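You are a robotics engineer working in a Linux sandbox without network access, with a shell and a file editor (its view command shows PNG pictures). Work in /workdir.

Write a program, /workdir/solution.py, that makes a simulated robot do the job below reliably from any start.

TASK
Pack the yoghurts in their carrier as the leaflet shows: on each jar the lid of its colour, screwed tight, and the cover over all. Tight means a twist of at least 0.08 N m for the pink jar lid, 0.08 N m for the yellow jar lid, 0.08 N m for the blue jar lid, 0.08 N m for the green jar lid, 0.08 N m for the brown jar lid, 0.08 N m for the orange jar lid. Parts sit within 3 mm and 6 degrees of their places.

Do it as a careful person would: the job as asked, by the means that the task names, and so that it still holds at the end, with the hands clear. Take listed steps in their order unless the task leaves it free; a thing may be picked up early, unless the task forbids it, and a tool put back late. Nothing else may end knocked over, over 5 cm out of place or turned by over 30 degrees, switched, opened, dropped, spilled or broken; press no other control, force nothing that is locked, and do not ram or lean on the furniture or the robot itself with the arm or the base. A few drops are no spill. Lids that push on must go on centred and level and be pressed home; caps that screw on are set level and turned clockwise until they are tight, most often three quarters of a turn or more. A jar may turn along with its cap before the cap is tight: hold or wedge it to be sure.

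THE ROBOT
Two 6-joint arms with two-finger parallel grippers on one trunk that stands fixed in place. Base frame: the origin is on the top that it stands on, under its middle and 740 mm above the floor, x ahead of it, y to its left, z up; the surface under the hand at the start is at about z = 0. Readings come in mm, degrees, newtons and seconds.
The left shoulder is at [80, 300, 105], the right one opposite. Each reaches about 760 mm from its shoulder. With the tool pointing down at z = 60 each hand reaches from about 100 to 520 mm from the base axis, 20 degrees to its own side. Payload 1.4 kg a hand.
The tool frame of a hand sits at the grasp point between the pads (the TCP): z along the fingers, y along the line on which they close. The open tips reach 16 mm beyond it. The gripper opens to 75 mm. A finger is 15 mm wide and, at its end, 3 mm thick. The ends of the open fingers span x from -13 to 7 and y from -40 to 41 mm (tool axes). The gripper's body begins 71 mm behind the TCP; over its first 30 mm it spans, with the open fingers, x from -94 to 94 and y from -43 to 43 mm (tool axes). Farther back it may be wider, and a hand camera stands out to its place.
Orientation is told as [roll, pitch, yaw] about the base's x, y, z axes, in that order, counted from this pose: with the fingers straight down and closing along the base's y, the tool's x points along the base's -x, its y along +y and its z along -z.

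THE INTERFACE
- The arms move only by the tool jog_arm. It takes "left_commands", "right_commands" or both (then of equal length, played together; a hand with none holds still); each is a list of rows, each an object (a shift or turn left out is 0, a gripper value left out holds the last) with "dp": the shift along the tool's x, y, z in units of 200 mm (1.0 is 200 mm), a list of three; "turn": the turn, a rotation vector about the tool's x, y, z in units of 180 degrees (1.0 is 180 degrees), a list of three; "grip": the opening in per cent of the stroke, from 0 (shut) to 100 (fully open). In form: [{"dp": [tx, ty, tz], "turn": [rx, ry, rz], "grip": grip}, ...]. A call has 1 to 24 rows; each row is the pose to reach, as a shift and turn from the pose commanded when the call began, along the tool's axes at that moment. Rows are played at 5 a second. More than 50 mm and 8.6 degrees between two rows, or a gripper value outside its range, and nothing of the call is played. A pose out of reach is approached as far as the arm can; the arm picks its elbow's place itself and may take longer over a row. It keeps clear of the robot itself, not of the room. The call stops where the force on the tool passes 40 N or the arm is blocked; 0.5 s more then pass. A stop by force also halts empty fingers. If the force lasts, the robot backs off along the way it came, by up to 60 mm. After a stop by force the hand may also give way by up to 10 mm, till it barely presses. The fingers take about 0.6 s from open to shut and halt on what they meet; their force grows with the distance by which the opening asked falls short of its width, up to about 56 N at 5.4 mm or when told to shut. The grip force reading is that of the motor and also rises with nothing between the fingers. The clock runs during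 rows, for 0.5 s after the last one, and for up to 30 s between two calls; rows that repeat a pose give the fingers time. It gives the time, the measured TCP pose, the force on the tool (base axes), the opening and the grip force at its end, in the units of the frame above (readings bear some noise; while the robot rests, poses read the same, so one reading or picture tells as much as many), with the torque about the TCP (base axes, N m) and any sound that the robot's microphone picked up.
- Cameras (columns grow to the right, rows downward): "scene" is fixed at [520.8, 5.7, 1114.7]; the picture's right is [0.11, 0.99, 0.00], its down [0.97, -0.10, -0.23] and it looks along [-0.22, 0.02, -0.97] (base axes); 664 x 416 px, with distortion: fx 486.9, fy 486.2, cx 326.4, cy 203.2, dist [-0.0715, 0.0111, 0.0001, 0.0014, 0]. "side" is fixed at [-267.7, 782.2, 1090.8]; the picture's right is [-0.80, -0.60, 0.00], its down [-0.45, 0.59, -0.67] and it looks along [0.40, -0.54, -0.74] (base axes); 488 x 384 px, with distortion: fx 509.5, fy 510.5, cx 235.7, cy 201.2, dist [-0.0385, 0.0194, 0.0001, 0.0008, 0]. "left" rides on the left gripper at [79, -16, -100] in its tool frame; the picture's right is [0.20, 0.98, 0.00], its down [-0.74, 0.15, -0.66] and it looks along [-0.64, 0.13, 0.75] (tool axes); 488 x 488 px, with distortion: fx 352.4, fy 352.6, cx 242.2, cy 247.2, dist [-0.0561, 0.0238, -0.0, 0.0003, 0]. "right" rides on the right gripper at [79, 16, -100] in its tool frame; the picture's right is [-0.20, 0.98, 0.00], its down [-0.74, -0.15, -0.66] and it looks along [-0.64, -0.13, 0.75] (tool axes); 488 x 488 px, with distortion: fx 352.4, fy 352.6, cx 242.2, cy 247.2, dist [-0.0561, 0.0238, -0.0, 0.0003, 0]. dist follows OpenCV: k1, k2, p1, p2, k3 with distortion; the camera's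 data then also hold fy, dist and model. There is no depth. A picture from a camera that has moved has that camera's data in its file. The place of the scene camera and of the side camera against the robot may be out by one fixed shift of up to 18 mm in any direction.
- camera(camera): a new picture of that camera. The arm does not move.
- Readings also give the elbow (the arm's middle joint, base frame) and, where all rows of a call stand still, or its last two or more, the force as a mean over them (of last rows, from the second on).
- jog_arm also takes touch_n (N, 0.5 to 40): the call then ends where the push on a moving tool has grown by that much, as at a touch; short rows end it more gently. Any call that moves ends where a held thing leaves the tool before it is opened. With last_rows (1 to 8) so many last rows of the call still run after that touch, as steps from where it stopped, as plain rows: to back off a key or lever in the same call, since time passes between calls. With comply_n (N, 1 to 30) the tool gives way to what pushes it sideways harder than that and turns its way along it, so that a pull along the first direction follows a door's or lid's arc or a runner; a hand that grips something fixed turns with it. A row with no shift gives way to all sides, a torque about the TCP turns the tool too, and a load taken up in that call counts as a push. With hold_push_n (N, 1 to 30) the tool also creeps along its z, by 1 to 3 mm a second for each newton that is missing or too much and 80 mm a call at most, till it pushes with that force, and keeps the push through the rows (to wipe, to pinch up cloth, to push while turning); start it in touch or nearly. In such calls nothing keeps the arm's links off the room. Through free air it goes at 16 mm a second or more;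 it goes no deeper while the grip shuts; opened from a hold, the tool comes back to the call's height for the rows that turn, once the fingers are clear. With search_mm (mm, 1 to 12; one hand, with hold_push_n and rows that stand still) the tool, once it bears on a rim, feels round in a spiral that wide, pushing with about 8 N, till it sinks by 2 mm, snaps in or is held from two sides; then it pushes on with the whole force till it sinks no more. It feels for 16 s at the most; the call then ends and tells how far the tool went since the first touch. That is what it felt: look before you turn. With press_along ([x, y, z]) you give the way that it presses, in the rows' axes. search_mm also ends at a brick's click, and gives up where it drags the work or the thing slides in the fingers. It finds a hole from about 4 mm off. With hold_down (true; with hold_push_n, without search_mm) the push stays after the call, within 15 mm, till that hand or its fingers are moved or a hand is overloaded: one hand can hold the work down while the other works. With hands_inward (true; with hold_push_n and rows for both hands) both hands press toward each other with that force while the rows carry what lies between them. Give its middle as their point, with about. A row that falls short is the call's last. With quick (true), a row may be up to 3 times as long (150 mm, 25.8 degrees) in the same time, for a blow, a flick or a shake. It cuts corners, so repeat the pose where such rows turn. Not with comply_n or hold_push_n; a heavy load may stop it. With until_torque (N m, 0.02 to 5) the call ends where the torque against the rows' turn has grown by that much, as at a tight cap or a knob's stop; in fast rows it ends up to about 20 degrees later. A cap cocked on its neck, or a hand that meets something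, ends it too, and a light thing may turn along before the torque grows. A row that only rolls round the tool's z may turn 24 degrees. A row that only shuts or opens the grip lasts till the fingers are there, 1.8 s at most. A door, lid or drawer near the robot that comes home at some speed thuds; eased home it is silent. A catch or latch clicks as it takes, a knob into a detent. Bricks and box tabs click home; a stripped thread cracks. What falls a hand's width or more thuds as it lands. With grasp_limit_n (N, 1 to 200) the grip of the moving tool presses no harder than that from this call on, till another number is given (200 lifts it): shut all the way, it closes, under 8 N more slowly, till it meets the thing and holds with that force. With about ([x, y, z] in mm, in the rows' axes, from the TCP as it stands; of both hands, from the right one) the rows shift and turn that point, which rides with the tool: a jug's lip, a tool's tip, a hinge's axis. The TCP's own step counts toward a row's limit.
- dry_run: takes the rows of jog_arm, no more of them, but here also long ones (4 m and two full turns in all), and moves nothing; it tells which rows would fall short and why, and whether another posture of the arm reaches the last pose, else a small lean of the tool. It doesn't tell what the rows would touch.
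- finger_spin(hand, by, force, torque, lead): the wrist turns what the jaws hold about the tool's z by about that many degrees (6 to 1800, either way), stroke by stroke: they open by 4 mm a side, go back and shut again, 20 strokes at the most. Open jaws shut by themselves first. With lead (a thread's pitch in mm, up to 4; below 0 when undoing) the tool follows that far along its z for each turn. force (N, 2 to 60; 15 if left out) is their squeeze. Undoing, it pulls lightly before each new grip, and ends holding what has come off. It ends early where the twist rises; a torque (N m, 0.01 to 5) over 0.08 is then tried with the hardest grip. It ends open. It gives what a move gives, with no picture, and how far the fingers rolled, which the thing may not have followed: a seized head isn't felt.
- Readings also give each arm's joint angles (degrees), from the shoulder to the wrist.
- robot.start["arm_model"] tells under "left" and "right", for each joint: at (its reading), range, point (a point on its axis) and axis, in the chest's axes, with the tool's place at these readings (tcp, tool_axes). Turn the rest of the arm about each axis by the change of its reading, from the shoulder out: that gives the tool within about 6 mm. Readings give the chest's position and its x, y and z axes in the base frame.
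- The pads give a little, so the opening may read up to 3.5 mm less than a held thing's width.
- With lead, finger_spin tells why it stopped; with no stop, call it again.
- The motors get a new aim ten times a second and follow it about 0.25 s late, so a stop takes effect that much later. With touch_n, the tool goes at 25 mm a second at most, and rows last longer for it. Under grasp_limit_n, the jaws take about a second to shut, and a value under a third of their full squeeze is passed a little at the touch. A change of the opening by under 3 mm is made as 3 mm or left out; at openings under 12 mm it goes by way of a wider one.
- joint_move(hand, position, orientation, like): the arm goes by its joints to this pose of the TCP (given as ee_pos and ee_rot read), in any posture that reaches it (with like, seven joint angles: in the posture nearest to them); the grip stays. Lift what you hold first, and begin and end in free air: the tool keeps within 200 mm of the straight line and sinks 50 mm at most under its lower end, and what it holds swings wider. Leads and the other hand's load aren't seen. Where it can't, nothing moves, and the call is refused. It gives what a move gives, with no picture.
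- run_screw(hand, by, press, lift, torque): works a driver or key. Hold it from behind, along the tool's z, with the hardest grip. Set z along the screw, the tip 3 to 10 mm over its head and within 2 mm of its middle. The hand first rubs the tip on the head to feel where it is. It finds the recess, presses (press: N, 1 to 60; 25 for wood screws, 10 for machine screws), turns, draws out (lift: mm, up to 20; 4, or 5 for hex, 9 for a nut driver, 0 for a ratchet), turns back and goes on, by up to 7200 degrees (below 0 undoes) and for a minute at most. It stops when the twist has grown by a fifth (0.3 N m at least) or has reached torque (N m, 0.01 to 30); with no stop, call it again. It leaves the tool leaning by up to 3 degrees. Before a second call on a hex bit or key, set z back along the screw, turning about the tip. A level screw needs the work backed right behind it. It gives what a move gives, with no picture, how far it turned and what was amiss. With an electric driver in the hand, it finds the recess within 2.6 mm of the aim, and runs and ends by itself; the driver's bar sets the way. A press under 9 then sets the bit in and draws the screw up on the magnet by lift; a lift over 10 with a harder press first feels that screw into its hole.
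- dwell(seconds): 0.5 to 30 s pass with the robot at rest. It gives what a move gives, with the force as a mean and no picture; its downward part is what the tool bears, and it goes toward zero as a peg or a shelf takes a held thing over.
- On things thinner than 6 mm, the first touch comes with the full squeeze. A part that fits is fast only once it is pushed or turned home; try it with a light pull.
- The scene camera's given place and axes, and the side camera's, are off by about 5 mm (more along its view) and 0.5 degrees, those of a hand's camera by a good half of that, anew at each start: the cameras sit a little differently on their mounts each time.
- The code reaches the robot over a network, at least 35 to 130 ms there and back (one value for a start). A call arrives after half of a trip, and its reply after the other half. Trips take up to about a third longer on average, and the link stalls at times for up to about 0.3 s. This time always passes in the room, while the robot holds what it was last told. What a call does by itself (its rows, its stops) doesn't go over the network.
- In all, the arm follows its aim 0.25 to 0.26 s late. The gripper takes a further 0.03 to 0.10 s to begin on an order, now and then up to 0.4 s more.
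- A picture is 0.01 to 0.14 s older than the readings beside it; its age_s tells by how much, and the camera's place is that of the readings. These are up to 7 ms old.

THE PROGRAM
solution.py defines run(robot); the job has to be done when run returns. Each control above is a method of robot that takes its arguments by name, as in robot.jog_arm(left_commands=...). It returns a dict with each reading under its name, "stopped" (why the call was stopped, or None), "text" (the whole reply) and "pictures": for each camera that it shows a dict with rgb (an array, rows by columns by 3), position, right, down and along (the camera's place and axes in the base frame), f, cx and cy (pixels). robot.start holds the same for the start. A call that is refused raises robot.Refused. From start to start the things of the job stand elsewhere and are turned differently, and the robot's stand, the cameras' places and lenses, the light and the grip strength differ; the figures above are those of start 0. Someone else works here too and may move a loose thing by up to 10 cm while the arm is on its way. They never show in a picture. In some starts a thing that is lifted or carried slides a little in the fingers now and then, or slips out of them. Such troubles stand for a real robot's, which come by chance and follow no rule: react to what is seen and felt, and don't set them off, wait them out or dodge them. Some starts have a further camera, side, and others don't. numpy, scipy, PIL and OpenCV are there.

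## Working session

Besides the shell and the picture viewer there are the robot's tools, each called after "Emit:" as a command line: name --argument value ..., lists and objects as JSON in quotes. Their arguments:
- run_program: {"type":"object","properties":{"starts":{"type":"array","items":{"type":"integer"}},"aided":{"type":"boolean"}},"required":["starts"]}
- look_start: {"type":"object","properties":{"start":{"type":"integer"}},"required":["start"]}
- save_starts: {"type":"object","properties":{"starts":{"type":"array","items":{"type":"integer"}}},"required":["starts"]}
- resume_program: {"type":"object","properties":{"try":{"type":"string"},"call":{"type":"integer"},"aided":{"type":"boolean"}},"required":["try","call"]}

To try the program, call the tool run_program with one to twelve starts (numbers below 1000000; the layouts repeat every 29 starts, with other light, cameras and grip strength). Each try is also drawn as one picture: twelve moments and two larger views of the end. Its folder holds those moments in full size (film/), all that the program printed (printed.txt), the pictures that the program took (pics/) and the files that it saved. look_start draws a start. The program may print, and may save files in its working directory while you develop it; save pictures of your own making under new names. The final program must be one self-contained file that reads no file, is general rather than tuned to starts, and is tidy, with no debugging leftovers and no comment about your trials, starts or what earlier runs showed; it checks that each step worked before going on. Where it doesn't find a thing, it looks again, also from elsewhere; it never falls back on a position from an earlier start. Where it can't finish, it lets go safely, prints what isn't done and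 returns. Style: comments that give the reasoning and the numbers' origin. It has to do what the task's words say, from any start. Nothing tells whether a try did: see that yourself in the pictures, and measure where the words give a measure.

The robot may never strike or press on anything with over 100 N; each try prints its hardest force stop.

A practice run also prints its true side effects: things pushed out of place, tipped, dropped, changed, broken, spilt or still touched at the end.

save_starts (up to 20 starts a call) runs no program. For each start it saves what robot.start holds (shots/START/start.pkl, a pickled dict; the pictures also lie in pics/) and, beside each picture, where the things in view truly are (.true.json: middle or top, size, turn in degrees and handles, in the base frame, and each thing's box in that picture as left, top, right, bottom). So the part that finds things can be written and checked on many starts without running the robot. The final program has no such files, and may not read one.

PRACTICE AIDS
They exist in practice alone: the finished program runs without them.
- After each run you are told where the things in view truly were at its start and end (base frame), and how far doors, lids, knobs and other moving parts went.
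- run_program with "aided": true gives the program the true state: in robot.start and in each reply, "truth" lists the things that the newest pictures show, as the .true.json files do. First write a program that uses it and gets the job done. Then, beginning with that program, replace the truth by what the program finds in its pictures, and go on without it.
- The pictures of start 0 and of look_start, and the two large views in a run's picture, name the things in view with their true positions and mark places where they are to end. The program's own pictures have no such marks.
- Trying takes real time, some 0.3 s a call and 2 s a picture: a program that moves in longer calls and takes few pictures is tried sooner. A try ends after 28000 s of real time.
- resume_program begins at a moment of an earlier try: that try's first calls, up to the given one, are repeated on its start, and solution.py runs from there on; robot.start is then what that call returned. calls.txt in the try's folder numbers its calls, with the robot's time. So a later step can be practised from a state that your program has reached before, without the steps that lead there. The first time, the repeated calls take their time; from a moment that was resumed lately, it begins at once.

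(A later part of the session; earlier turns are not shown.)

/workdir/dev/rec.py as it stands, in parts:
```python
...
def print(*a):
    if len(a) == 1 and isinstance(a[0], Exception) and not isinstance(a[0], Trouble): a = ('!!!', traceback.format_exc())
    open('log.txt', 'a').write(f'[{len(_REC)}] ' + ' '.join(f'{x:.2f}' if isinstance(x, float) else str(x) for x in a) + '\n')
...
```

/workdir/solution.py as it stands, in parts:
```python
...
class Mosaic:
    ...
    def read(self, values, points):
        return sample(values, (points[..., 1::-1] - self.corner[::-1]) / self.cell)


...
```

Emit:
run_program --starts '[494,495,496,497,498,499,500,501,502,514,516,518]'

```text
start 494: the program ran to its end; ended at 1165 s after 606 calls; force stops 0; side effects: none; picture: runs/045_start494/film.png
truly, at the start (base frame, mm): yoghurt carrier middle [362.0, 26.0, 30.0], turned -90.0 degrees; pink yoghurt jar middle [234.0, 358.0, 50.0], turned 22.0 degrees; yellow yoghurt jar middle [454.0, -226.0, 50.0], turned -179.0 degrees; blue yoghurt jar middle [254.0, 263.0, 50.0], turned 124.0 degrees; green yoghurt jar middle [348.0, -172.0, 50.0], turned 8.0 degrees; brown yoghurt jar middle [158.0, 214.0, 38.0], turned 173.0 degrees; orange yoghurt jar middle [377.0, -411.0, 41.0], turned 151.0 degrees; carrier cover middle [442.0, 298.0, 56.0], turned -90.0 degrees; pink jar lid middle [555.0, 75.0, 16.0], turned 68.0 degrees; yellow jar lid middle [211.0, -310.0, 20.0], turned 30.0 degrees; blue jar lid middle [220.0, -54.0, 20.0], turned 109.0 degrees; green jar lid middle [556.0, -159.0, 16.0], turned -72.0 degrees; brown jar lid middle [549.0, -271.0, 18.0], turned 56.0 degrees; orange jar lid middle [187.0, -137.0, 15.0], turned -154.0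 degrees; jar board middle [372.0, 26.0, 6.0], turned -90.0 degrees; yoghurt leaflet middle [715.0, 245.0, 133.0], turned -90.0 degrees
truly, at the end (base frame, mm): yoghurt carrier middle [362.0, 26.0, 30.0], turned -90.0 degrees; pink yoghurt jar middle [403.0, 103.0, 56.0], turned 90.0 degrees; yellow yoghurt jar middle [401.0, 27.0, 56.0], turned -180.0 degrees; blue yoghurt jar middle [402.0, -49.0, 56.0], turned -180.0 degrees; green yoghurt jar middle [322.0, 103.0, 56.0], turned 0.0 degrees; brown yoghurt jar middle [322.0, 27.0, 56.0], turned 90.0 degrees; orange yoghurt jar middle [323.0, -51.0, 56.0], turned 0.0 degrees; carrier cover middle [363.0, 26.0, 82.0], turned -90.0 degrees; pink jar lid middle [403.0, 103.0, 88.0], turned 6.0 degrees; yellow jar lid middle [401.0, 27.0, 88.0], turned 109.0 degrees; blue jar lid middle [402.0, -49.0, 88.0], turned 136.0 degrees; green jar lid middle [322.0, 103.0, 88.0], turned -125.0 degrees; brown jar lid middle [322.0, 27.0, 88.0], turned 68.0 degrees; orange jar lid middle [323.0, -51.0, 88.0], turned -114.0 degrees; jar board middle [372.0, 26.0, 6.0], turned -90.0 degrees
the right arm was stopped: stopped in row 5 (right hand): the held thing left the tool; the commanded pose is now the measured one
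All is packed.

start 495: the program ran to its end; ended at 1226 s after 625 calls; force stops 0; side effects: none; picture: runs/045_start495/film.png
truly, at the start (base frame, mm): yoghurt carrier middle [318.0, 24.0, 30.0], turned -92.0 degrees; pink yoghurt jar middle [231.0, 352.0, 50.0], turned 170.0 degrees; yellow yoghurt jar middle [448.0, -330.0, 50.0], turned -164.0 degrees; blue yoghurt jar middle [157.0, 47.0, 38.0], turned -108.0 degrees; green yoghurt jar middle [587.0, -258.0, 45.0], turned 120.0 degrees; brown yoghurt jar middle [158.0, 292.0, 38.0], turned 69.0 degrees; orange yoghurt jar middle [491.0, -141.0, 50.0], turned 77.0 degrees; carrier cover middle [398.0, 322.0, 56.0], turned 93.0 degrees; pink jar lid middle [559.0, 26.0, 15.0], turned -71.0 degrees; yellow jar lid middle [215.0, -168.0, 20.0], turned -78.0 degrees; blue jar lid middle [223.0, -389.0, 15.0], turned -132.0 degrees; green jar lid middle [509.0, -58.0, 20.0], turned -110.0 degrees; brown jar lid middle [402.0, -170.0, 20.0], turned -54.0 degrees; orange jar lid middle [171.0, -274.0, 8.0], turned -37.0 degrees; jar board middle [372.0, 26.0, 6.0], turned -90.0 degrees; yoghurt leaflet middle [707.0, 253.0, 133.0], turned -90.0 degrees
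truly, at the end (base frame, mm): yoghurt carrier middle [318.0, 24.0, 30.0], turned -92.0 degrees; pink yoghurt jar middle [360.0, 100.0, 56.0], turned 89.0 degrees; yellow yoghurt jar middle [357.0, 23.0, 56.0], turned 179.0 degrees; blue yoghurt jar middle [357.0, -52.0, 56.0], turned -91.0 degrees; green yoghurt jar middle [281.0, 101.0, 56.0], turned 179.0 degrees; brown yoghurt jar middle [279.0, 26.0, 56.0], turned -91.0 degrees; orange yoghurt jar middle [276.0, -51.0, 56.0], turned 88.0 degrees; carrier cover middle [318.0, 24.0, 82.0], turned 89.0 degrees; pink jar lid middle [360.0, 100.0, 88.0], turned -112.0 degrees; yellow jar lid middle [357.0, 23.0, 88.0], turned -44.0 degrees; blue jar lid middle [357.0, -52.0, 88.0], turned -137.0 degrees; green jar lid middle [281.0, 101.0, 88.0], turned -133.0 degrees; brown jar lid middle [279.0, 26.0, 88.0], turned -101.0 degrees; orange jar lid middle [276.0, -51.0, 88.0], turned -27.0 degrees; jar board middle [372.0, 26.0, 6.0], turned -90.0 degrees
the yellow jar is not where it was
All is packed.

start 496: the program ran to its end; ended at 1251 s after 628 calls; force stops 0; side effects: none; picture: runs/045_start496/film.png
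truly, at the start (base frame, mm): yoghurt carrier middle [368.0, 30.0, 30.0], turned -92.0 degrees; pink yoghurt jar middle [238.0, 417.0, 50.0], turned -167.0 degrees; yellow yoghurt jar middle [536.0, -195.0, 50.0], turned 180.0 degrees; blue yoghurt jar middle [291.0, 287.0, 50.0], turned -162.0 degrees; green yoghurt jar middle [441.0, -350.0, 50.0], turned -174.0 degrees; brown yoghurt jar middle [225.0, 130.0, 50.0], turned -38.0 degrees; orange yoghurt jar middle [368.0, -268.0, 50.0], turned -84.0 degrees; carrier cover middle [460.0, 298.0, 56.0], turned -92.0 degrees; pink jar lid middle [423.0, -190.0, 20.0], turned 36.0 degrees; yellow jar lid middle [171.0, -233.0, 8.0], turned -97.0 degrees; blue jar lid middle [287.0, -198.0, 20.0], turned 35.0 degrees; green jar lid middle [552.0, -51.0, 17.0], turned -44.0 degrees; brown jar lid middle [337.0, -387.0, 15.0], turned 134.0 degrees; orange jar lid middle [216.0, -351.0, 20.0], turned 99.0 degrees; jar board middle [378.0, 29.0, 6.0], turned -92.0 degrees; yoghurt leaflet middle [701.0, 244.0, 133.0], turned -90.0 degrees
truly, at the end (base frame, mm): yoghurt carrier middle [368.0, 30.0, 30.0], turned -93.0 degrees; pink yoghurt jar middle [412.0, 105.0, 56.0], turned 178.0 degrees; yellow yoghurt jar middle [409.0, 28.0, 56.0], turned -93.0 degrees; blue yoghurt jar middle [405.0, -47.0, 56.0], turned 178.0 degrees; green yoghurt jar middle [331.0, 107.0, 56.0], turned -92.0 degrees; brown yoghurt jar middle [329.0, 33.0, 56.0], turned 88.0 degrees; orange yoghurt jar middle [324.0, -43.0, 56.0], turned -2.0 degrees; carrier cover middle [367.0, 29.0, 82.0], turned -92.0 degrees; pink jar lid middle [412.0, 105.0, 88.0], turned -38.0 degrees; yellow jar lid middle [409.0, 28.0, 88.0], turned 21.0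 degrees; blue jar lid middle [405.0, -47.0, 88.0], turned 66.0 degrees; green jar lid middle [331.0, 107.0, 88.0], turned -19.0 degrees; brown jar lid middle [329.0, 33.0, 88.0], turned -156.0 degrees; orange jar lid middle [324.0, -43.0, 88.0], turned 164.0 degrees; jar board middle [378.0, 29.0, 6.0], turned -93.0 degrees
the green lid is not where it was
All is packed.

start 497: the program ran to its end; ended at 1250 s after 628 calls; force stops 0; side effects: none; picture: runs/045_start497/film.png
truly, at the start (base frame, mm): yoghurt carrier middle [352.0, 42.0, 30.0], turned -90.0 degrees; pink yoghurt jar middle [232.0, 391.0, 50.0], turned -50.0 degrees; yellow yoghurt jar middle [585.0, -163.0, 39.0], turned 163.0 degrees; blue yoghurt jar middle [223.0, 172.0, 50.0], turned 87.0 degrees; green yoghurt jar middle [386.0, -139.0, 50.0], turned -29.0 degrees; brown yoghurt jar middle [195.0, 280.0, 50.0], turned -163.0 degrees; orange yoghurt jar middle [573.0, 152.0, 25.0], turned 54.0 degrees; carrier cover middle [461.0, 290.0, 56.0], turned 176.0 degrees; pink jar lid middle [490.0, -9.0, 20.0], turned 176.0 degrees; yellow jar lid middle [283.0, -368.0, 16.0], turned -6.0 degrees; blue jar lid middle [183.0, -323.0, 18.0], turned 53.0 degrees; green jar lid middle [529.0, -262.0, 20.0], turned -20.0 degrees; brown jar lid middle [355.0, -328.0, 20.0], turned -11.0 degrees; orange jar lid middle [200.0, -92.0, 20.0], turned -22.0 degrees; jar board middle [362.0, 42.0, 6.0], turned -90.0 degrees; yoghurt leaflet middle [702.0, 244.0, 133.0], turned -90.0 degrees
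truly, at the end (base frame, mm): yoghurt carrier middle [352.0, 42.0, 30.0], turned -90.0 degrees; pink yoghurt jar middle [393.0, 118.0, 56.0], turned -180.0 degrees; yellow yoghurt jar middle [391.0, 43.0, 56.0], turned -180.0 degrees; blue yoghurt jar middle [391.0, -34.0, 56.0], turned 90.0 degrees; green yoghurt jar middle [312.0, 119.0, 56.0], turned 0.0 degrees; brown yoghurt jar middle [311.0, 42.0, 56.0], turned 90.0 degrees; orange yoghurt jar middle [312.0, -33.0, 56.0], turned -91.0 degrees; carrier cover middle [351.0, 43.0, 82.0], turned 90.0 degrees; pink jar lid middle [393.0, 118.0, 88.0], turned 175.0 degrees; yellow jar lid middle [391.0, 43.0, 88.0], turned 86.0 degrees; blue jar lid middle [391.0, -34.0, 88.0], turned 59.0 degrees; green jar lid middle [312.0, 119.0, 88.0], turned -19.0 degrees; brown jar lid middle [311.0, 42.0, 88.0], turned -20.0 degrees; orange jar lid middle [312.0, -33.0, 88.0], turned -92.0 degrees; jar board middle [362.0, 42.0, 6.0], turned -90.0 degrees
All is packed.

start 498: the program ran to its end; ended at 1106 s after 554 calls; force stops 0; side effects: none; picture: runs/045_start498/film.png
truly, at the start (base frame, mm): yoghurt carrier middle [335.0, 59.0, 30.0], turned -178.0 degrees; pink yoghurt jar middle [304.0, 339.0, 50.0], turned -80.0 degrees; yellow yoghurt jar middle [505.0, -40.0, 50.0], turned -65.0 degrees; blue yoghurt jar middle [254.0, 457.0, 43.0], turned 159.0 degrees; green yoghurt jar middle [468.0, -284.0, 50.0], turned 167.0 degrees; brown yoghurt jar middle [221.0, 234.0, 50.0], turned 30.0 degrees; orange yoghurt jar middle [563.0, -293.0, 44.0], turned -139.0 degrees; carrier cover middle [442.0, 298.0, 56.0], turned -90.0 degrees; pink jar lid middle [388.0, -88.0, 20.0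], turned -46.0 degrees; yellow jar lid middle [288.0, -110.0, 20.0], turned -99.0 degrees; blue jar lid middle [224.0, -236.0, 20.0], turned 91.0 degrees; green jar lid middle [350.0, -392.0, 15.0], turned 7.0 degrees; brown jar lid middle [372.0, -324.0, 20.0], turned -90.0 degrees; orange jar lid middle [188.0, -156.0, 16.0], turned 100.0 degrees; jar board middle [372.0, 26.0, 6.0], turned -90.0 degrees; yoghurt leaflet middle [707.0, 252.0, 133.0], turned -90.0 degrees
truly, at the end (base frame, mm): yoghurt carrier middle [335.0, 59.0, 30.0], turned -178.0 degrees; pink yoghurt jar middle [259.0, 96.0, 56.0], turned -88.0 degrees; yellow yoghurt jar middle [334.0, 99.0, 56.0], turned -88.0 degrees; blue yoghurt jar middle [411.0, 102.0, 56.0], turned 92.0 degrees; green yoghurt jar middle [260.0, 16.0, 56.0], turned -88.0 degrees; brown yoghurt jar middle [337.0, 20.0, 56.0], turned -88.0 degrees; orange yoghurt jar middle [413.0, 21.0, 56.0], turned 2.0 degrees; carrier cover middle [335.0, 59.0, 82.0], turned -178.0 degrees; pink jar lid middle [259.0, 96.0, 88.0], turned -103.0 degrees; yellow jar lid middle [334.0, 99.0, 88.0], turned -115.0 degrees; blue jar lid middle [411.0, 102.0, 88.0], turned 149.0 degrees; green jar lid middle [260.0, 16.0, 88.0], turned -22.0 degrees; brown jar lid middle [337.0, 20.0, 88.0], turned -96.0 degrees; orange jar lid middle [413.0, 21.0, 88.0], turned 118.0 degrees; jar board middle [372.0, 26.0, 6.0], turned -90.0 degrees
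the yellow jar is not seen in its pocket
All is packed.

start 499: the program ran to its end; ended at 1118 s after 570 calls; force stops 0; side effects: none; picture: runs/045_start499/film.png
truly, at the start (base frame, mm): yoghurt carrier middle [347.0, 37.0, 30.0], turned -86.0 degrees; pink yoghurt jar middle [185.0, 348.0, 50.0], turned -56.0 degrees; yellow yoghurt jar middle [529.0, -195.0, 50.0], turned -133.0 degrees; blue yoghurt jar middle [201.0, 83.0, 50.0], turned -98.0 degrees; green yoghurt jar middle [445.0, -321.0, 50.0], turned 98.0 degrees; brown yoghurt jar middle [191.0, 161.0, 50.0], turned -106.0 degrees; orange yoghurt jar middle [482.0, -63.0, 50.0], turned -112.0 degrees; carrier cover middle [396.0, 335.0, 56.0], turned -80.0 degrees; pink jar lid middle [555.0, -281.0, 18.0], turned -15.0 degrees; yellow jar lid middle [204.0, -64.0, 20.0], turned -18.0 degrees; blue jar lid middle [227.0, -368.0, 17.0], turned 138.0 degrees; green jar lid middle [350.0, -141.0, 20.0], turned 177.0 degrees; brown jar lid middle [348.0, -351.0, 20.0], turned -110.0 degrees; orange jar lid middle [179.0, -148.0, 14.0], turned -176.0 degrees; yoghurt leaflet middle [676.0, 252.0, 133.0], turned -90.0 degrees; jar board middle [357.0, 38.0, 6.0], turned -86.0 degrees
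truly, at the end (base frame, mm): yoghurt carrier middle [347.0, 37.0, 30.0], turned -86.0 degrees; pink yoghurt jar middle [380.0, 116.0, 56.0], turned -86.0 degrees; yellow yoghurt jar middle [387.0, 40.0, 56.0], turned -86.0 degrees; blue yoghurt jar middle [391.0, -35.0, 56.0], turned -86.0 degrees; green yoghurt jar middle [302.0, 110.0, 56.0], turned -176.0 degrees; brown yoghurt jar middle [308.0, 34.0, 56.0], turned -86.0 degrees; orange yoghurt jar middle [313.0, -42.0, 56.0], turned 4.0 degrees; carrier cover middle [347.0, 37.0, 82.0], turned -86.0 degrees; pink jar lid middle [380.0, 116.0, 88.0], turned -4.0 degrees; yellow jar lid middle [387.0, 40.0, 88.0], turned -58.0 degrees; blue jar lid middle [391.0, -35.0, 88.0], turned -125.0 degrees; green jar lid middle [302.0, 110.0, 88.0], turned 135.0 degrees; brown jar lid middle [308.0, 34.0, 88.0], turned -123.0 degrees; orange jar lid middle [313.0, -42.0, 88.0], turned -152.0 degrees; jar board middle [357.0, 38.0, 6.0], turned -86.0 degrees
All is packed.

start 500: the program ran to its end; ended at 1360 s after 776 calls; force stops 0; side effects: none; picture: runs/045_start500/film.png
truly, at the start (base frame, mm): yoghurt carrier middle [326.0, 50.0, 30.0], turned -94.0 degrees; pink yoghurt jar middle [207.0, 384.0, 50.0], turned 71.0 degrees; yellow yoghurt jar middle [571.0, -110.0, 25.0], turned 93.0 degrees; blue yoghurt jar middle [148.0, 64.0, 38.0], turned 101.0 degrees; green yoghurt jar middle [406.0, -298.0, 50.0], turned -49.0 degrees; brown yoghurt jar middle [184.0, 148.0, 50.0], turned -167.0 degrees; orange yoghurt jar middle [453.0, -190.0, 50.0], turned 71.0 degrees; carrier cover middle [413.0, 361.0, 56.0], turned 150.0 degrees; pink jar lid middle [505.0, -16.0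, 20.0], turned 151.0 degrees; yellow jar lid middle [204.0, -325.0, 20.0], turned -72.0 degrees; blue jar lid middle [150.0, -51.0, 8.0], turned 11.0 degrees; green jar lid middle [532.0, -269.0, 15.0], turned 175.0 degrees; brown jar lid middle [326.0, -262.0, 20.0], turned -90.0 degrees; orange jar lid middle [257.0, -214.0, 20.0], turned -30.0 degrees; jar board middle [347.0, 48.0, 6.0], turned -91.0 degrees; yoghurt leaflet middle [689.0, 248.0, 133.0], turned -91.0 degrees
truly, at the end (base frame, mm): yoghurt carrier middle [326.0, 50.0, 30.0], turned -94.0 degrees; pink yoghurt jar middle [371.0, 122.0, 56.0], turned -94.0 degrees; yellow yoghurt jar middle [365.0, 46.0, 56.0], turned 176.0 degrees; blue yoghurt jar middle [361.0, -28.0, 56.0], turned 87.0 degrees; green yoghurt jar middle [291.0, 129.0, 56.0], turned 86.0 degrees; brown yoghurt jar middle [285.0, 53.0, 56.0], turned 176.0 degrees; orange yoghurt jar middle [281.0, -24.0, 56.0], turned 86.0 degrees; carrier cover middle [327.0, 50.0, 82.0], turned 86.0 degrees; pink jar lid middle [371.0, 122.0, 88.0], turned 131.0 degrees; yellow jar lid middle [365.0, 46.0, 88.0], turned -33.0 degrees; blue jar lid middle [361.0, -28.0, 88.0], turned -13.0 degrees; green jar lid middle [291.0, 129.0, 88.0], turned -144.0 degrees; brown jar lid middle [285.0, 53.0, 88.0], turned -95.0 degrees; orange jar lid middle [281.0, -24.0, 88.0], turned -103.0 degrees; jar board middle [347.0, 48.0, 6.0], turned -91.0 degrees
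the right hand met something on its way
the right hand met something on its way
the yellow jar is not where it was
the yellow jar is not where it was
the pink lid stands on the rim
the yellow lid is not where it was
All is packed.

start 501: the program ran to its end; ended at 1277 s after 635 calls; force stops 0; side effects: none; picture: runs/045_start501/film.png
truly, at the start (base frame, mm): yoghurt carrier middle [362.0, 26.0, 30.0], turned -90.0 degrees; pink yoghurt jar middle [224.0, 270.0, 50.0], turned 14.0 degrees; yellow yoghurt jar middle [589.0, -294.0, 41.0], turned -174.0 degrees; blue yoghurt jar middle [238.0, 122.0, 50.0], turned 87.0 degrees; green yoghurt jar middle [466.0, -212.0, 50.0], turned 105.0 degrees; brown yoghurt jar middle [175.0, 193.0, 38.0], turned 86.0 degrees; orange yoghurt jar middle [523.0, 6.0, 50.0], turned -144.0 degrees; carrier cover middle [392.0, 292.0, 56.0], turned 89.0 degrees; pink jar lid middle [363.0, -144.0, 20.0], turned 115.0 degrees; yellow jar lid middle [192.0, -346.0, 16.0], turned 17.0 degrees; blue jar lid middle [196.0, 54.0, 18.0], turned 83.0 degrees; green jar lid middle [555.0, -70.0, 16.0], turned 99.0 degrees; brown jar lid middle [510.0, -392.0, 15.0], turned -163.0 degrees; orange jar lid middle [195.0, -114.0, 17.0], turned -47.0 degrees; jar board middle [372.0, 26.0, 6.0], turned -90.0 degrees; yoghurt leaflet middle [710.0, 250.0, 133.0], turned -88.0 degrees
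truly, at the end (base frame, mm): yoghurt carrier middle [362.0, 26.0, 30.0], turned -90.0 degrees; pink yoghurt jar middle [403.0, 101.0, 56.0], turned -90.0 degrees; yellow yoghurt jar middle [402.0, 26.0, 56.0], turned -179.0 degrees; blue yoghurt jar middle [402.0, -49.0, 56.0], turned 90.0 degrees; green yoghurt jar middle [321.0, 103.0, 56.0], turned 90.0 degrees; brown yoghurt jar middle [323.0, 26.0, 56.0], turned 90.0 degrees; orange yoghurt jar middle [323.0, -51.0, 56.0], turned -90.0 degrees; carrier cover middle [361.0, 27.0, 82.0], turned 90.0 degrees; pink jar lid middle [403.0, 101.0, 88.0], turned 75.0 degrees; yellow jar lid middle [402.0, 26.0, 88.0], turned -111.0 degrees; blue jar lid middle [402.0, -49.0, 88.0], turned -79.0 degrees; green jar lid middle [321.0, 103.0, 88.0], turned 75.0 degrees; brown jar lid middle [323.0, 26.0, 88.0], turned -29.0 degrees; orange jar lid middle [323.0, -51.0, 88.0], turned -11.0 degrees; jar board middle [372.0, 26.0, 6.0], turned -90.0 degrees
All is packed.

start 502: the program ran to its end; ended at 1265 s after 655 calls; force stops 0; side effects: none; picture: runs/045_start502/film.png
truly, at the start (base frame, mm): yoghurt carrier middle [488.0, 96.0, 30.0], turned -95.0 degrees; pink yoghurt jar middle [172.0, 403.0, 25.0], turned -76.0 degrees; yellow yoghurt jar middle [520.0, -73.0, 50.0], turned 52.0 degrees; blue yoghurt jar middle [261.0, 162.0, 50.0], turned -70.0 degrees; green yoghurt jar middle [438.0, -62.0, 50.0], turned 169.0 degrees; brown yoghurt jar middle [307.0, 430.0, 50.0], turned -127.0 degrees; orange yoghurt jar middle [535.0, -163.0, 50.0], turned 47.0 degrees; carrier cover middle [446.0, 365.0, 56.0], turned 94.0 degrees; pink jar lid middle [448.0, -227.0, 20.0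], turned 138.0 degrees; yellow jar lid middle [203.0, -171.0, 17.0], turned -6.0 degrees; blue jar lid middle [259.0, 28.0, 20.0], turned -56.0 degrees; green jar lid middle [553.0, -248.0, 18.0], turned 112.0 degrees; brown jar lid middle [328.0, -368.0, 15.0], turned -134.0 degrees; orange jar lid middle [313.0, -286.0, 20.0], turned -9.0 degrees; jar board middle [392.0, 45.0, 6.0], turned -93.0 degrees; yoghurt leaflet middle [701.0, 244.0, 133.0], turned -90.0 degrees
truly, at the end (base frame, mm): yoghurt carrier middle [488.0, 96.0, 30.0], turned -95.0 degrees; pink yoghurt jar middle [535.0, 169.0, 56.0], turned 86.0 degrees; yellow yoghurt jar middle [529.0, 93.0, 56.0], turned 86.0 degrees; blue yoghurt jar middle [522.0, 17.0, 56.0], turned -4.0 degrees; green yoghurt jar middle [456.0, 176.0, 56.0], turned -94.0 degrees; brown yoghurt jar middle [448.0, 100.0, 56.0], turned 176.0 degrees; orange yoghurt jar middle [443.0, 24.0, 56.0], turned 85.0 degrees; carrier cover middle [488.0, 95.0, 82.0], turned 86.0 degrees; pink jar lid middle [535.0, 169.0, 88.0], turned 74.0 degrees; yellow jar lid middle [529.0, 93.0, 88.0], turned 52.0 degrees; blue jar lid middle [522.0, 17.0, 88.0], turned 2.0 degrees; green jar lid middle [456.0, 176.0, 88.0], turned 123.0 degrees; brown jar lid middle [448.0, 100.0, 88.0], turned -50.0 degrees; orange jar lid middle [443.0, 24.0, 88.0], turned -49.0 degrees; jar board middle [392.0, 45.0, 6.0], turned -93.0 degrees
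All is packed.

start 514: the program ran to its end; ended at 1286 s after 679 calls; force stops 0; side effects: none; picture: runs/045_start514/film.png
truly, at the start (base frame, mm): yoghurt carrier middle [368.0, 54.0, 30.0], turned -90.0 degrees; pink yoghurt jar middle [216.0, 392.0, 50.0], turned 46.0 degrees; yellow yoghurt jar middle [460.0, -250.0, 50.0], turned 114.0 degrees; blue yoghurt jar middle [276.0, 245.0, 50.0], turned 170.0 degrees; green yoghurt jar middle [363.0, -207.0, 50.0], turned 121.0 degrees; brown yoghurt jar middle [172.0, 28.0, 41.0], turned 115.0 degrees; orange yoghurt jar middle [523.0, -21.0, 50.0], turned -59.0 degrees; carrier cover middle [448.0, 326.0, 56.0], turned -90.0 degrees; pink jar lid middle [455.0, -115.0, 20.0], turned 42.0 degrees; yellow jar lid middle [214.0, -336.0, 17.0], turned 53.0 degrees; blue jar lid middle [241.0, -46.0, 20.0], turned 98.0 degrees; green jar lid middle [557.0, -251.0, 17.0], turned -9.0 degrees; brown jar lid middle [363.0, -316.0, 20.0], turned 54.0 degrees; orange jar lid middle [165.0, -249.0, 8.0], turned -93.0 degrees; jar board middle [378.0, 54.0, 6.0], turned -90.0 degrees; yoghurt leaflet middle [687.0, 254.0, 133.0], turned -92.0 degrees
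truly, at the end (base frame, mm): yoghurt carrier middle [368.0, 54.0, 30.0], turned -90.0 degrees; pink yoghurt jar middle [407.0, 131.0, 56.0], turned -90.0 degrees; yellow yoghurt jar middle [407.0, 55.0, 56.0], turned -90.0 degrees; blue yoghurt jar middle [408.0, -21.0, 56.0], turned -180.0 degrees; green yoghurt jar middle [328.0, 131.0, 56.0], turned 180.0 degrees; brown yoghurt jar middle [329.0, 55.0, 56.0], turned 90.0 degrees; orange yoghurt jar middle [328.0, -22.0, 56.0], turned 0.0 degrees; carrier cover middle [369.0, 54.0, 82.0], turned -90.0 degrees; pink jar lid middle [407.0, 131.0, 88.0], turned -20.0 degrees; yellow jar lid middle [407.0, 55.0, 88.0], turned 140.0 degrees; blue jar lid middle [408.0, -21.0, 88.0], turned -38.0 degrees; green jar lid middle [328.0, 131.0, 88.0], turned -23.0 degrees; brown jar lid middle [329.0, 55.0, 88.0], turned 60.0 degrees; orange jar lid middle [328.0, -22.0, 88.0], turned -75.0 degrees; jar board middle [378.0, 54.0, 6.0], turned -90.0 degrees
the left arm was stopped: stopped in row 4 (left hand): the held thing left the tool; the commanded pose is now the measured one
the green lid is not where it was
the orange lid is not where it was
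the orange lid is not where it was
All is packed.

start 516: the program ran to its end; ended at 1334 s after 697 calls; force stops 0; side effects: none; picture: runs/045_start516/film.png
truly, at the start (base frame, mm): yoghurt carrier middle [311.0, 36.0, 30.0], turned 0.0 degrees; pink yoghurt jar middle [188.0, 352.0, 50.0], turned -33.0 degrees; yellow yoghurt jar middle [322.0, -453.0, 43.0], turned 82.0 degrees; blue yoghurt jar middle [107.0, 151.0, 38.0], turned -162.0 degrees; green yoghurt jar middle [517.0, -305.0, 44.0], turned 57.0 degrees; brown yoghurt jar middle [246.0, 211.0, 50.0], turned -2.0 degrees; orange yoghurt jar middle [539.0, 7.0, 41.0], turned -8.0 degrees; carrier cover middle [392.0, 248.0, 56.0], turned -90.0 degrees; pink jar lid middle [334.0, -291.0, 20.0], turned -176.0 degrees; yellow jar lid middle [164.0, -114.0, 20.0], turned -168.0 degrees; blue jar lid middle [135.0, -38.0, 15.0], turned -12.0 degrees; green jar lid middle [403.0, -271.0, 20.0], turned 179.0 degrees; brown jar lid middle [498.0, -113.0, 18.0], turned 18.0 degrees; orange jar lid middle [108.0, 65.0, 8.0], turned -49.0 degrees; carton leaflet middle [651.0, -242.0, 133.0], turned -90.0 degrees; yoghurt leaflet middle [651.0, 194.0, 133.0], turned -90.0 degrees
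truly, at the end (base frame, mm): yoghurt carrier middle [311.0, 36.0, 30.0], turned 0.0 degrees; pink yoghurt jar middle [236.0, 77.0, 56.0], turned -90.0 degrees; yellow yoghurt jar middle [310.0, 76.0, 56.0], turned -89.0 degrees; blue yoghurt jar middle [388.0, 77.0, 56.0], turned -89.0 degrees; green yoghurt jar middle [236.0, -5.0, 56.0], turned -180.0 degrees; brown yoghurt jar middle [310.0, -3.0, 56.0], turned 1.0 degrees; orange yoghurt jar middle [387.0, -3.0, 56.0], turned 90.0 degrees; carrier cover middle [310.0, 35.0, 82.0], turned -180.0 degrees; pink jar lid middle [236.0, 77.0, 88.0], turned -143.0 degrees; yellow jar lid middle [310.0, 76.0, 88.0], turned -169.0 degrees; blue jar lid middle [388.0, 77.0, 88.0], turned -97.0 degrees; green jar lid middle [236.0, -5.0, 88.0], turned 148.0 degrees; brown jar lid middle [310.0, -3.0, 88.0], turned 8.0 degrees; orange jar lid middle [387.0, -3.0, 88.0], turned -173.0 degrees; jar board middle [322.0, -24.0, 6.0], turned -90.0 degrees
the right arm was stopped: stopped in row 4 (right hand): the held thing left the tool; the commanded pose is now the measured one
the right arm was stopped: stopped in row 8 (right hand): the held thing left the tool; the commanded pose is now the measured one
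the yellow lid is not where it was
All is packed.

start 518: the program ran to its end; ended at 1336 s after 711 calls; force stops 0; side effects: none; picture: runs/045_start518/film.png
truly, at the start (base frame, mm): yoghurt carrier middle [411.0, 42.0, 30.0], turned 86.0 degrees; pink yoghurt jar middle [143.0, 396.0, 30.0], turned 96.0 degrees; yellow yoghurt jar middle [470.0, -236.0, 50.0], turned -91.0 degrees; blue yoghurt jar middle [145.0, 76.0, 25.0], turned 106.0 degrees; green yoghurt jar middle [472.0, -391.0, 44.0], turned 123.0 degrees; brown yoghurt jar middle [299.0, 291.0, 50.0], turned -63.0 degrees; orange yoghurt jar middle [426.0, -142.0, 50.0], turned 98.0 degrees; carrier cover middle [448.0, 306.0, 56.0], turned -91.0 degrees; pink jar lid middle [546.0, -283.0, 18.0], turned -64.0 degrees; yellow jar lid middle [170.0, -124.0, 8.0], turned -77.0 degrees; blue jar lid middle [182.0, -231.0, 15.0], turned -76.0 degrees; green jar lid middle [511.0, -163.0, 20.0], turned 124.0 degrees; brown jar lid middle [361.0, -357.0, 20.0], turned -80.0 degrees; orange jar lid middle [245.0, -154.0, 20.0], turned 54.0 degrees; jar board middle [374.0, 35.0, 6.0], turned -91.0 degrees; yoghurt leaflet middle [701.0, 244.0, 133.0], turned -90.0 degrees
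truly, at the end (base frame, mm): yoghurt carrier middle [412.0, 42.0, 30.0], turned 86.0 degrees; pink yoghurt jar middle [456.0, 115.0, 56.0], turned -93.0 degrees; yellow yoghurt jar middle [453.0, 38.0, 56.0], turned -94.0 degrees; blue yoghurt jar middle [447.0, -36.0, 56.0], turned -94.0 degrees; green yoghurt jar middle [376.0, 122.0, 56.0], turned 176.0 degrees; brown yoghurt jar middle [372.0, 46.0, 56.0], turned -94.0 degrees; orange yoghurt jar middle [367.0, -31.0, 56.0], turned -4.0 degrees; carrier cover middle [412.0, 42.0, 82.0], turned -94.0 degrees; pink jar lid middle [456.0, 115.0, 88.0], turned -59.0 degrees; yellow jar lid middle [453.0, 38.0, 88.0], turned -21.0 degrees; blue jar lid middle [447.0, -36.0, 88.0], turned -6.0 degrees; green jar lid middle [376.0, 122.0, 88.0], turned 136.0 degrees; brown jar lid middle [372.0, 46.0, 88.0], turned 11.0 degrees; orange jar lid middle [367.0, -31.0, 88.0], turned -49.0 degrees; jar board middle [374.0, 35.0, 6.0], turned -91.0 degrees
the orange jar stands on the rim
All is packed.
```

```bash
cd /workdir && md5sum solution.py sol_045.py && python3 -c "import ast;ast.parse(open('solution.py').read());print('ok')" && wc -l solution.py && grep -nE "open\(|pickle|truth|imwrite|np\.save|np\.load" solution.py | head
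```

```text
deac70b69800b68cd5c69d8e18d3b9a7  solution.py
deac70b69800b68cd5c69d8e18d3b9a7  sol_045.py
ok
2785 solution.py
```

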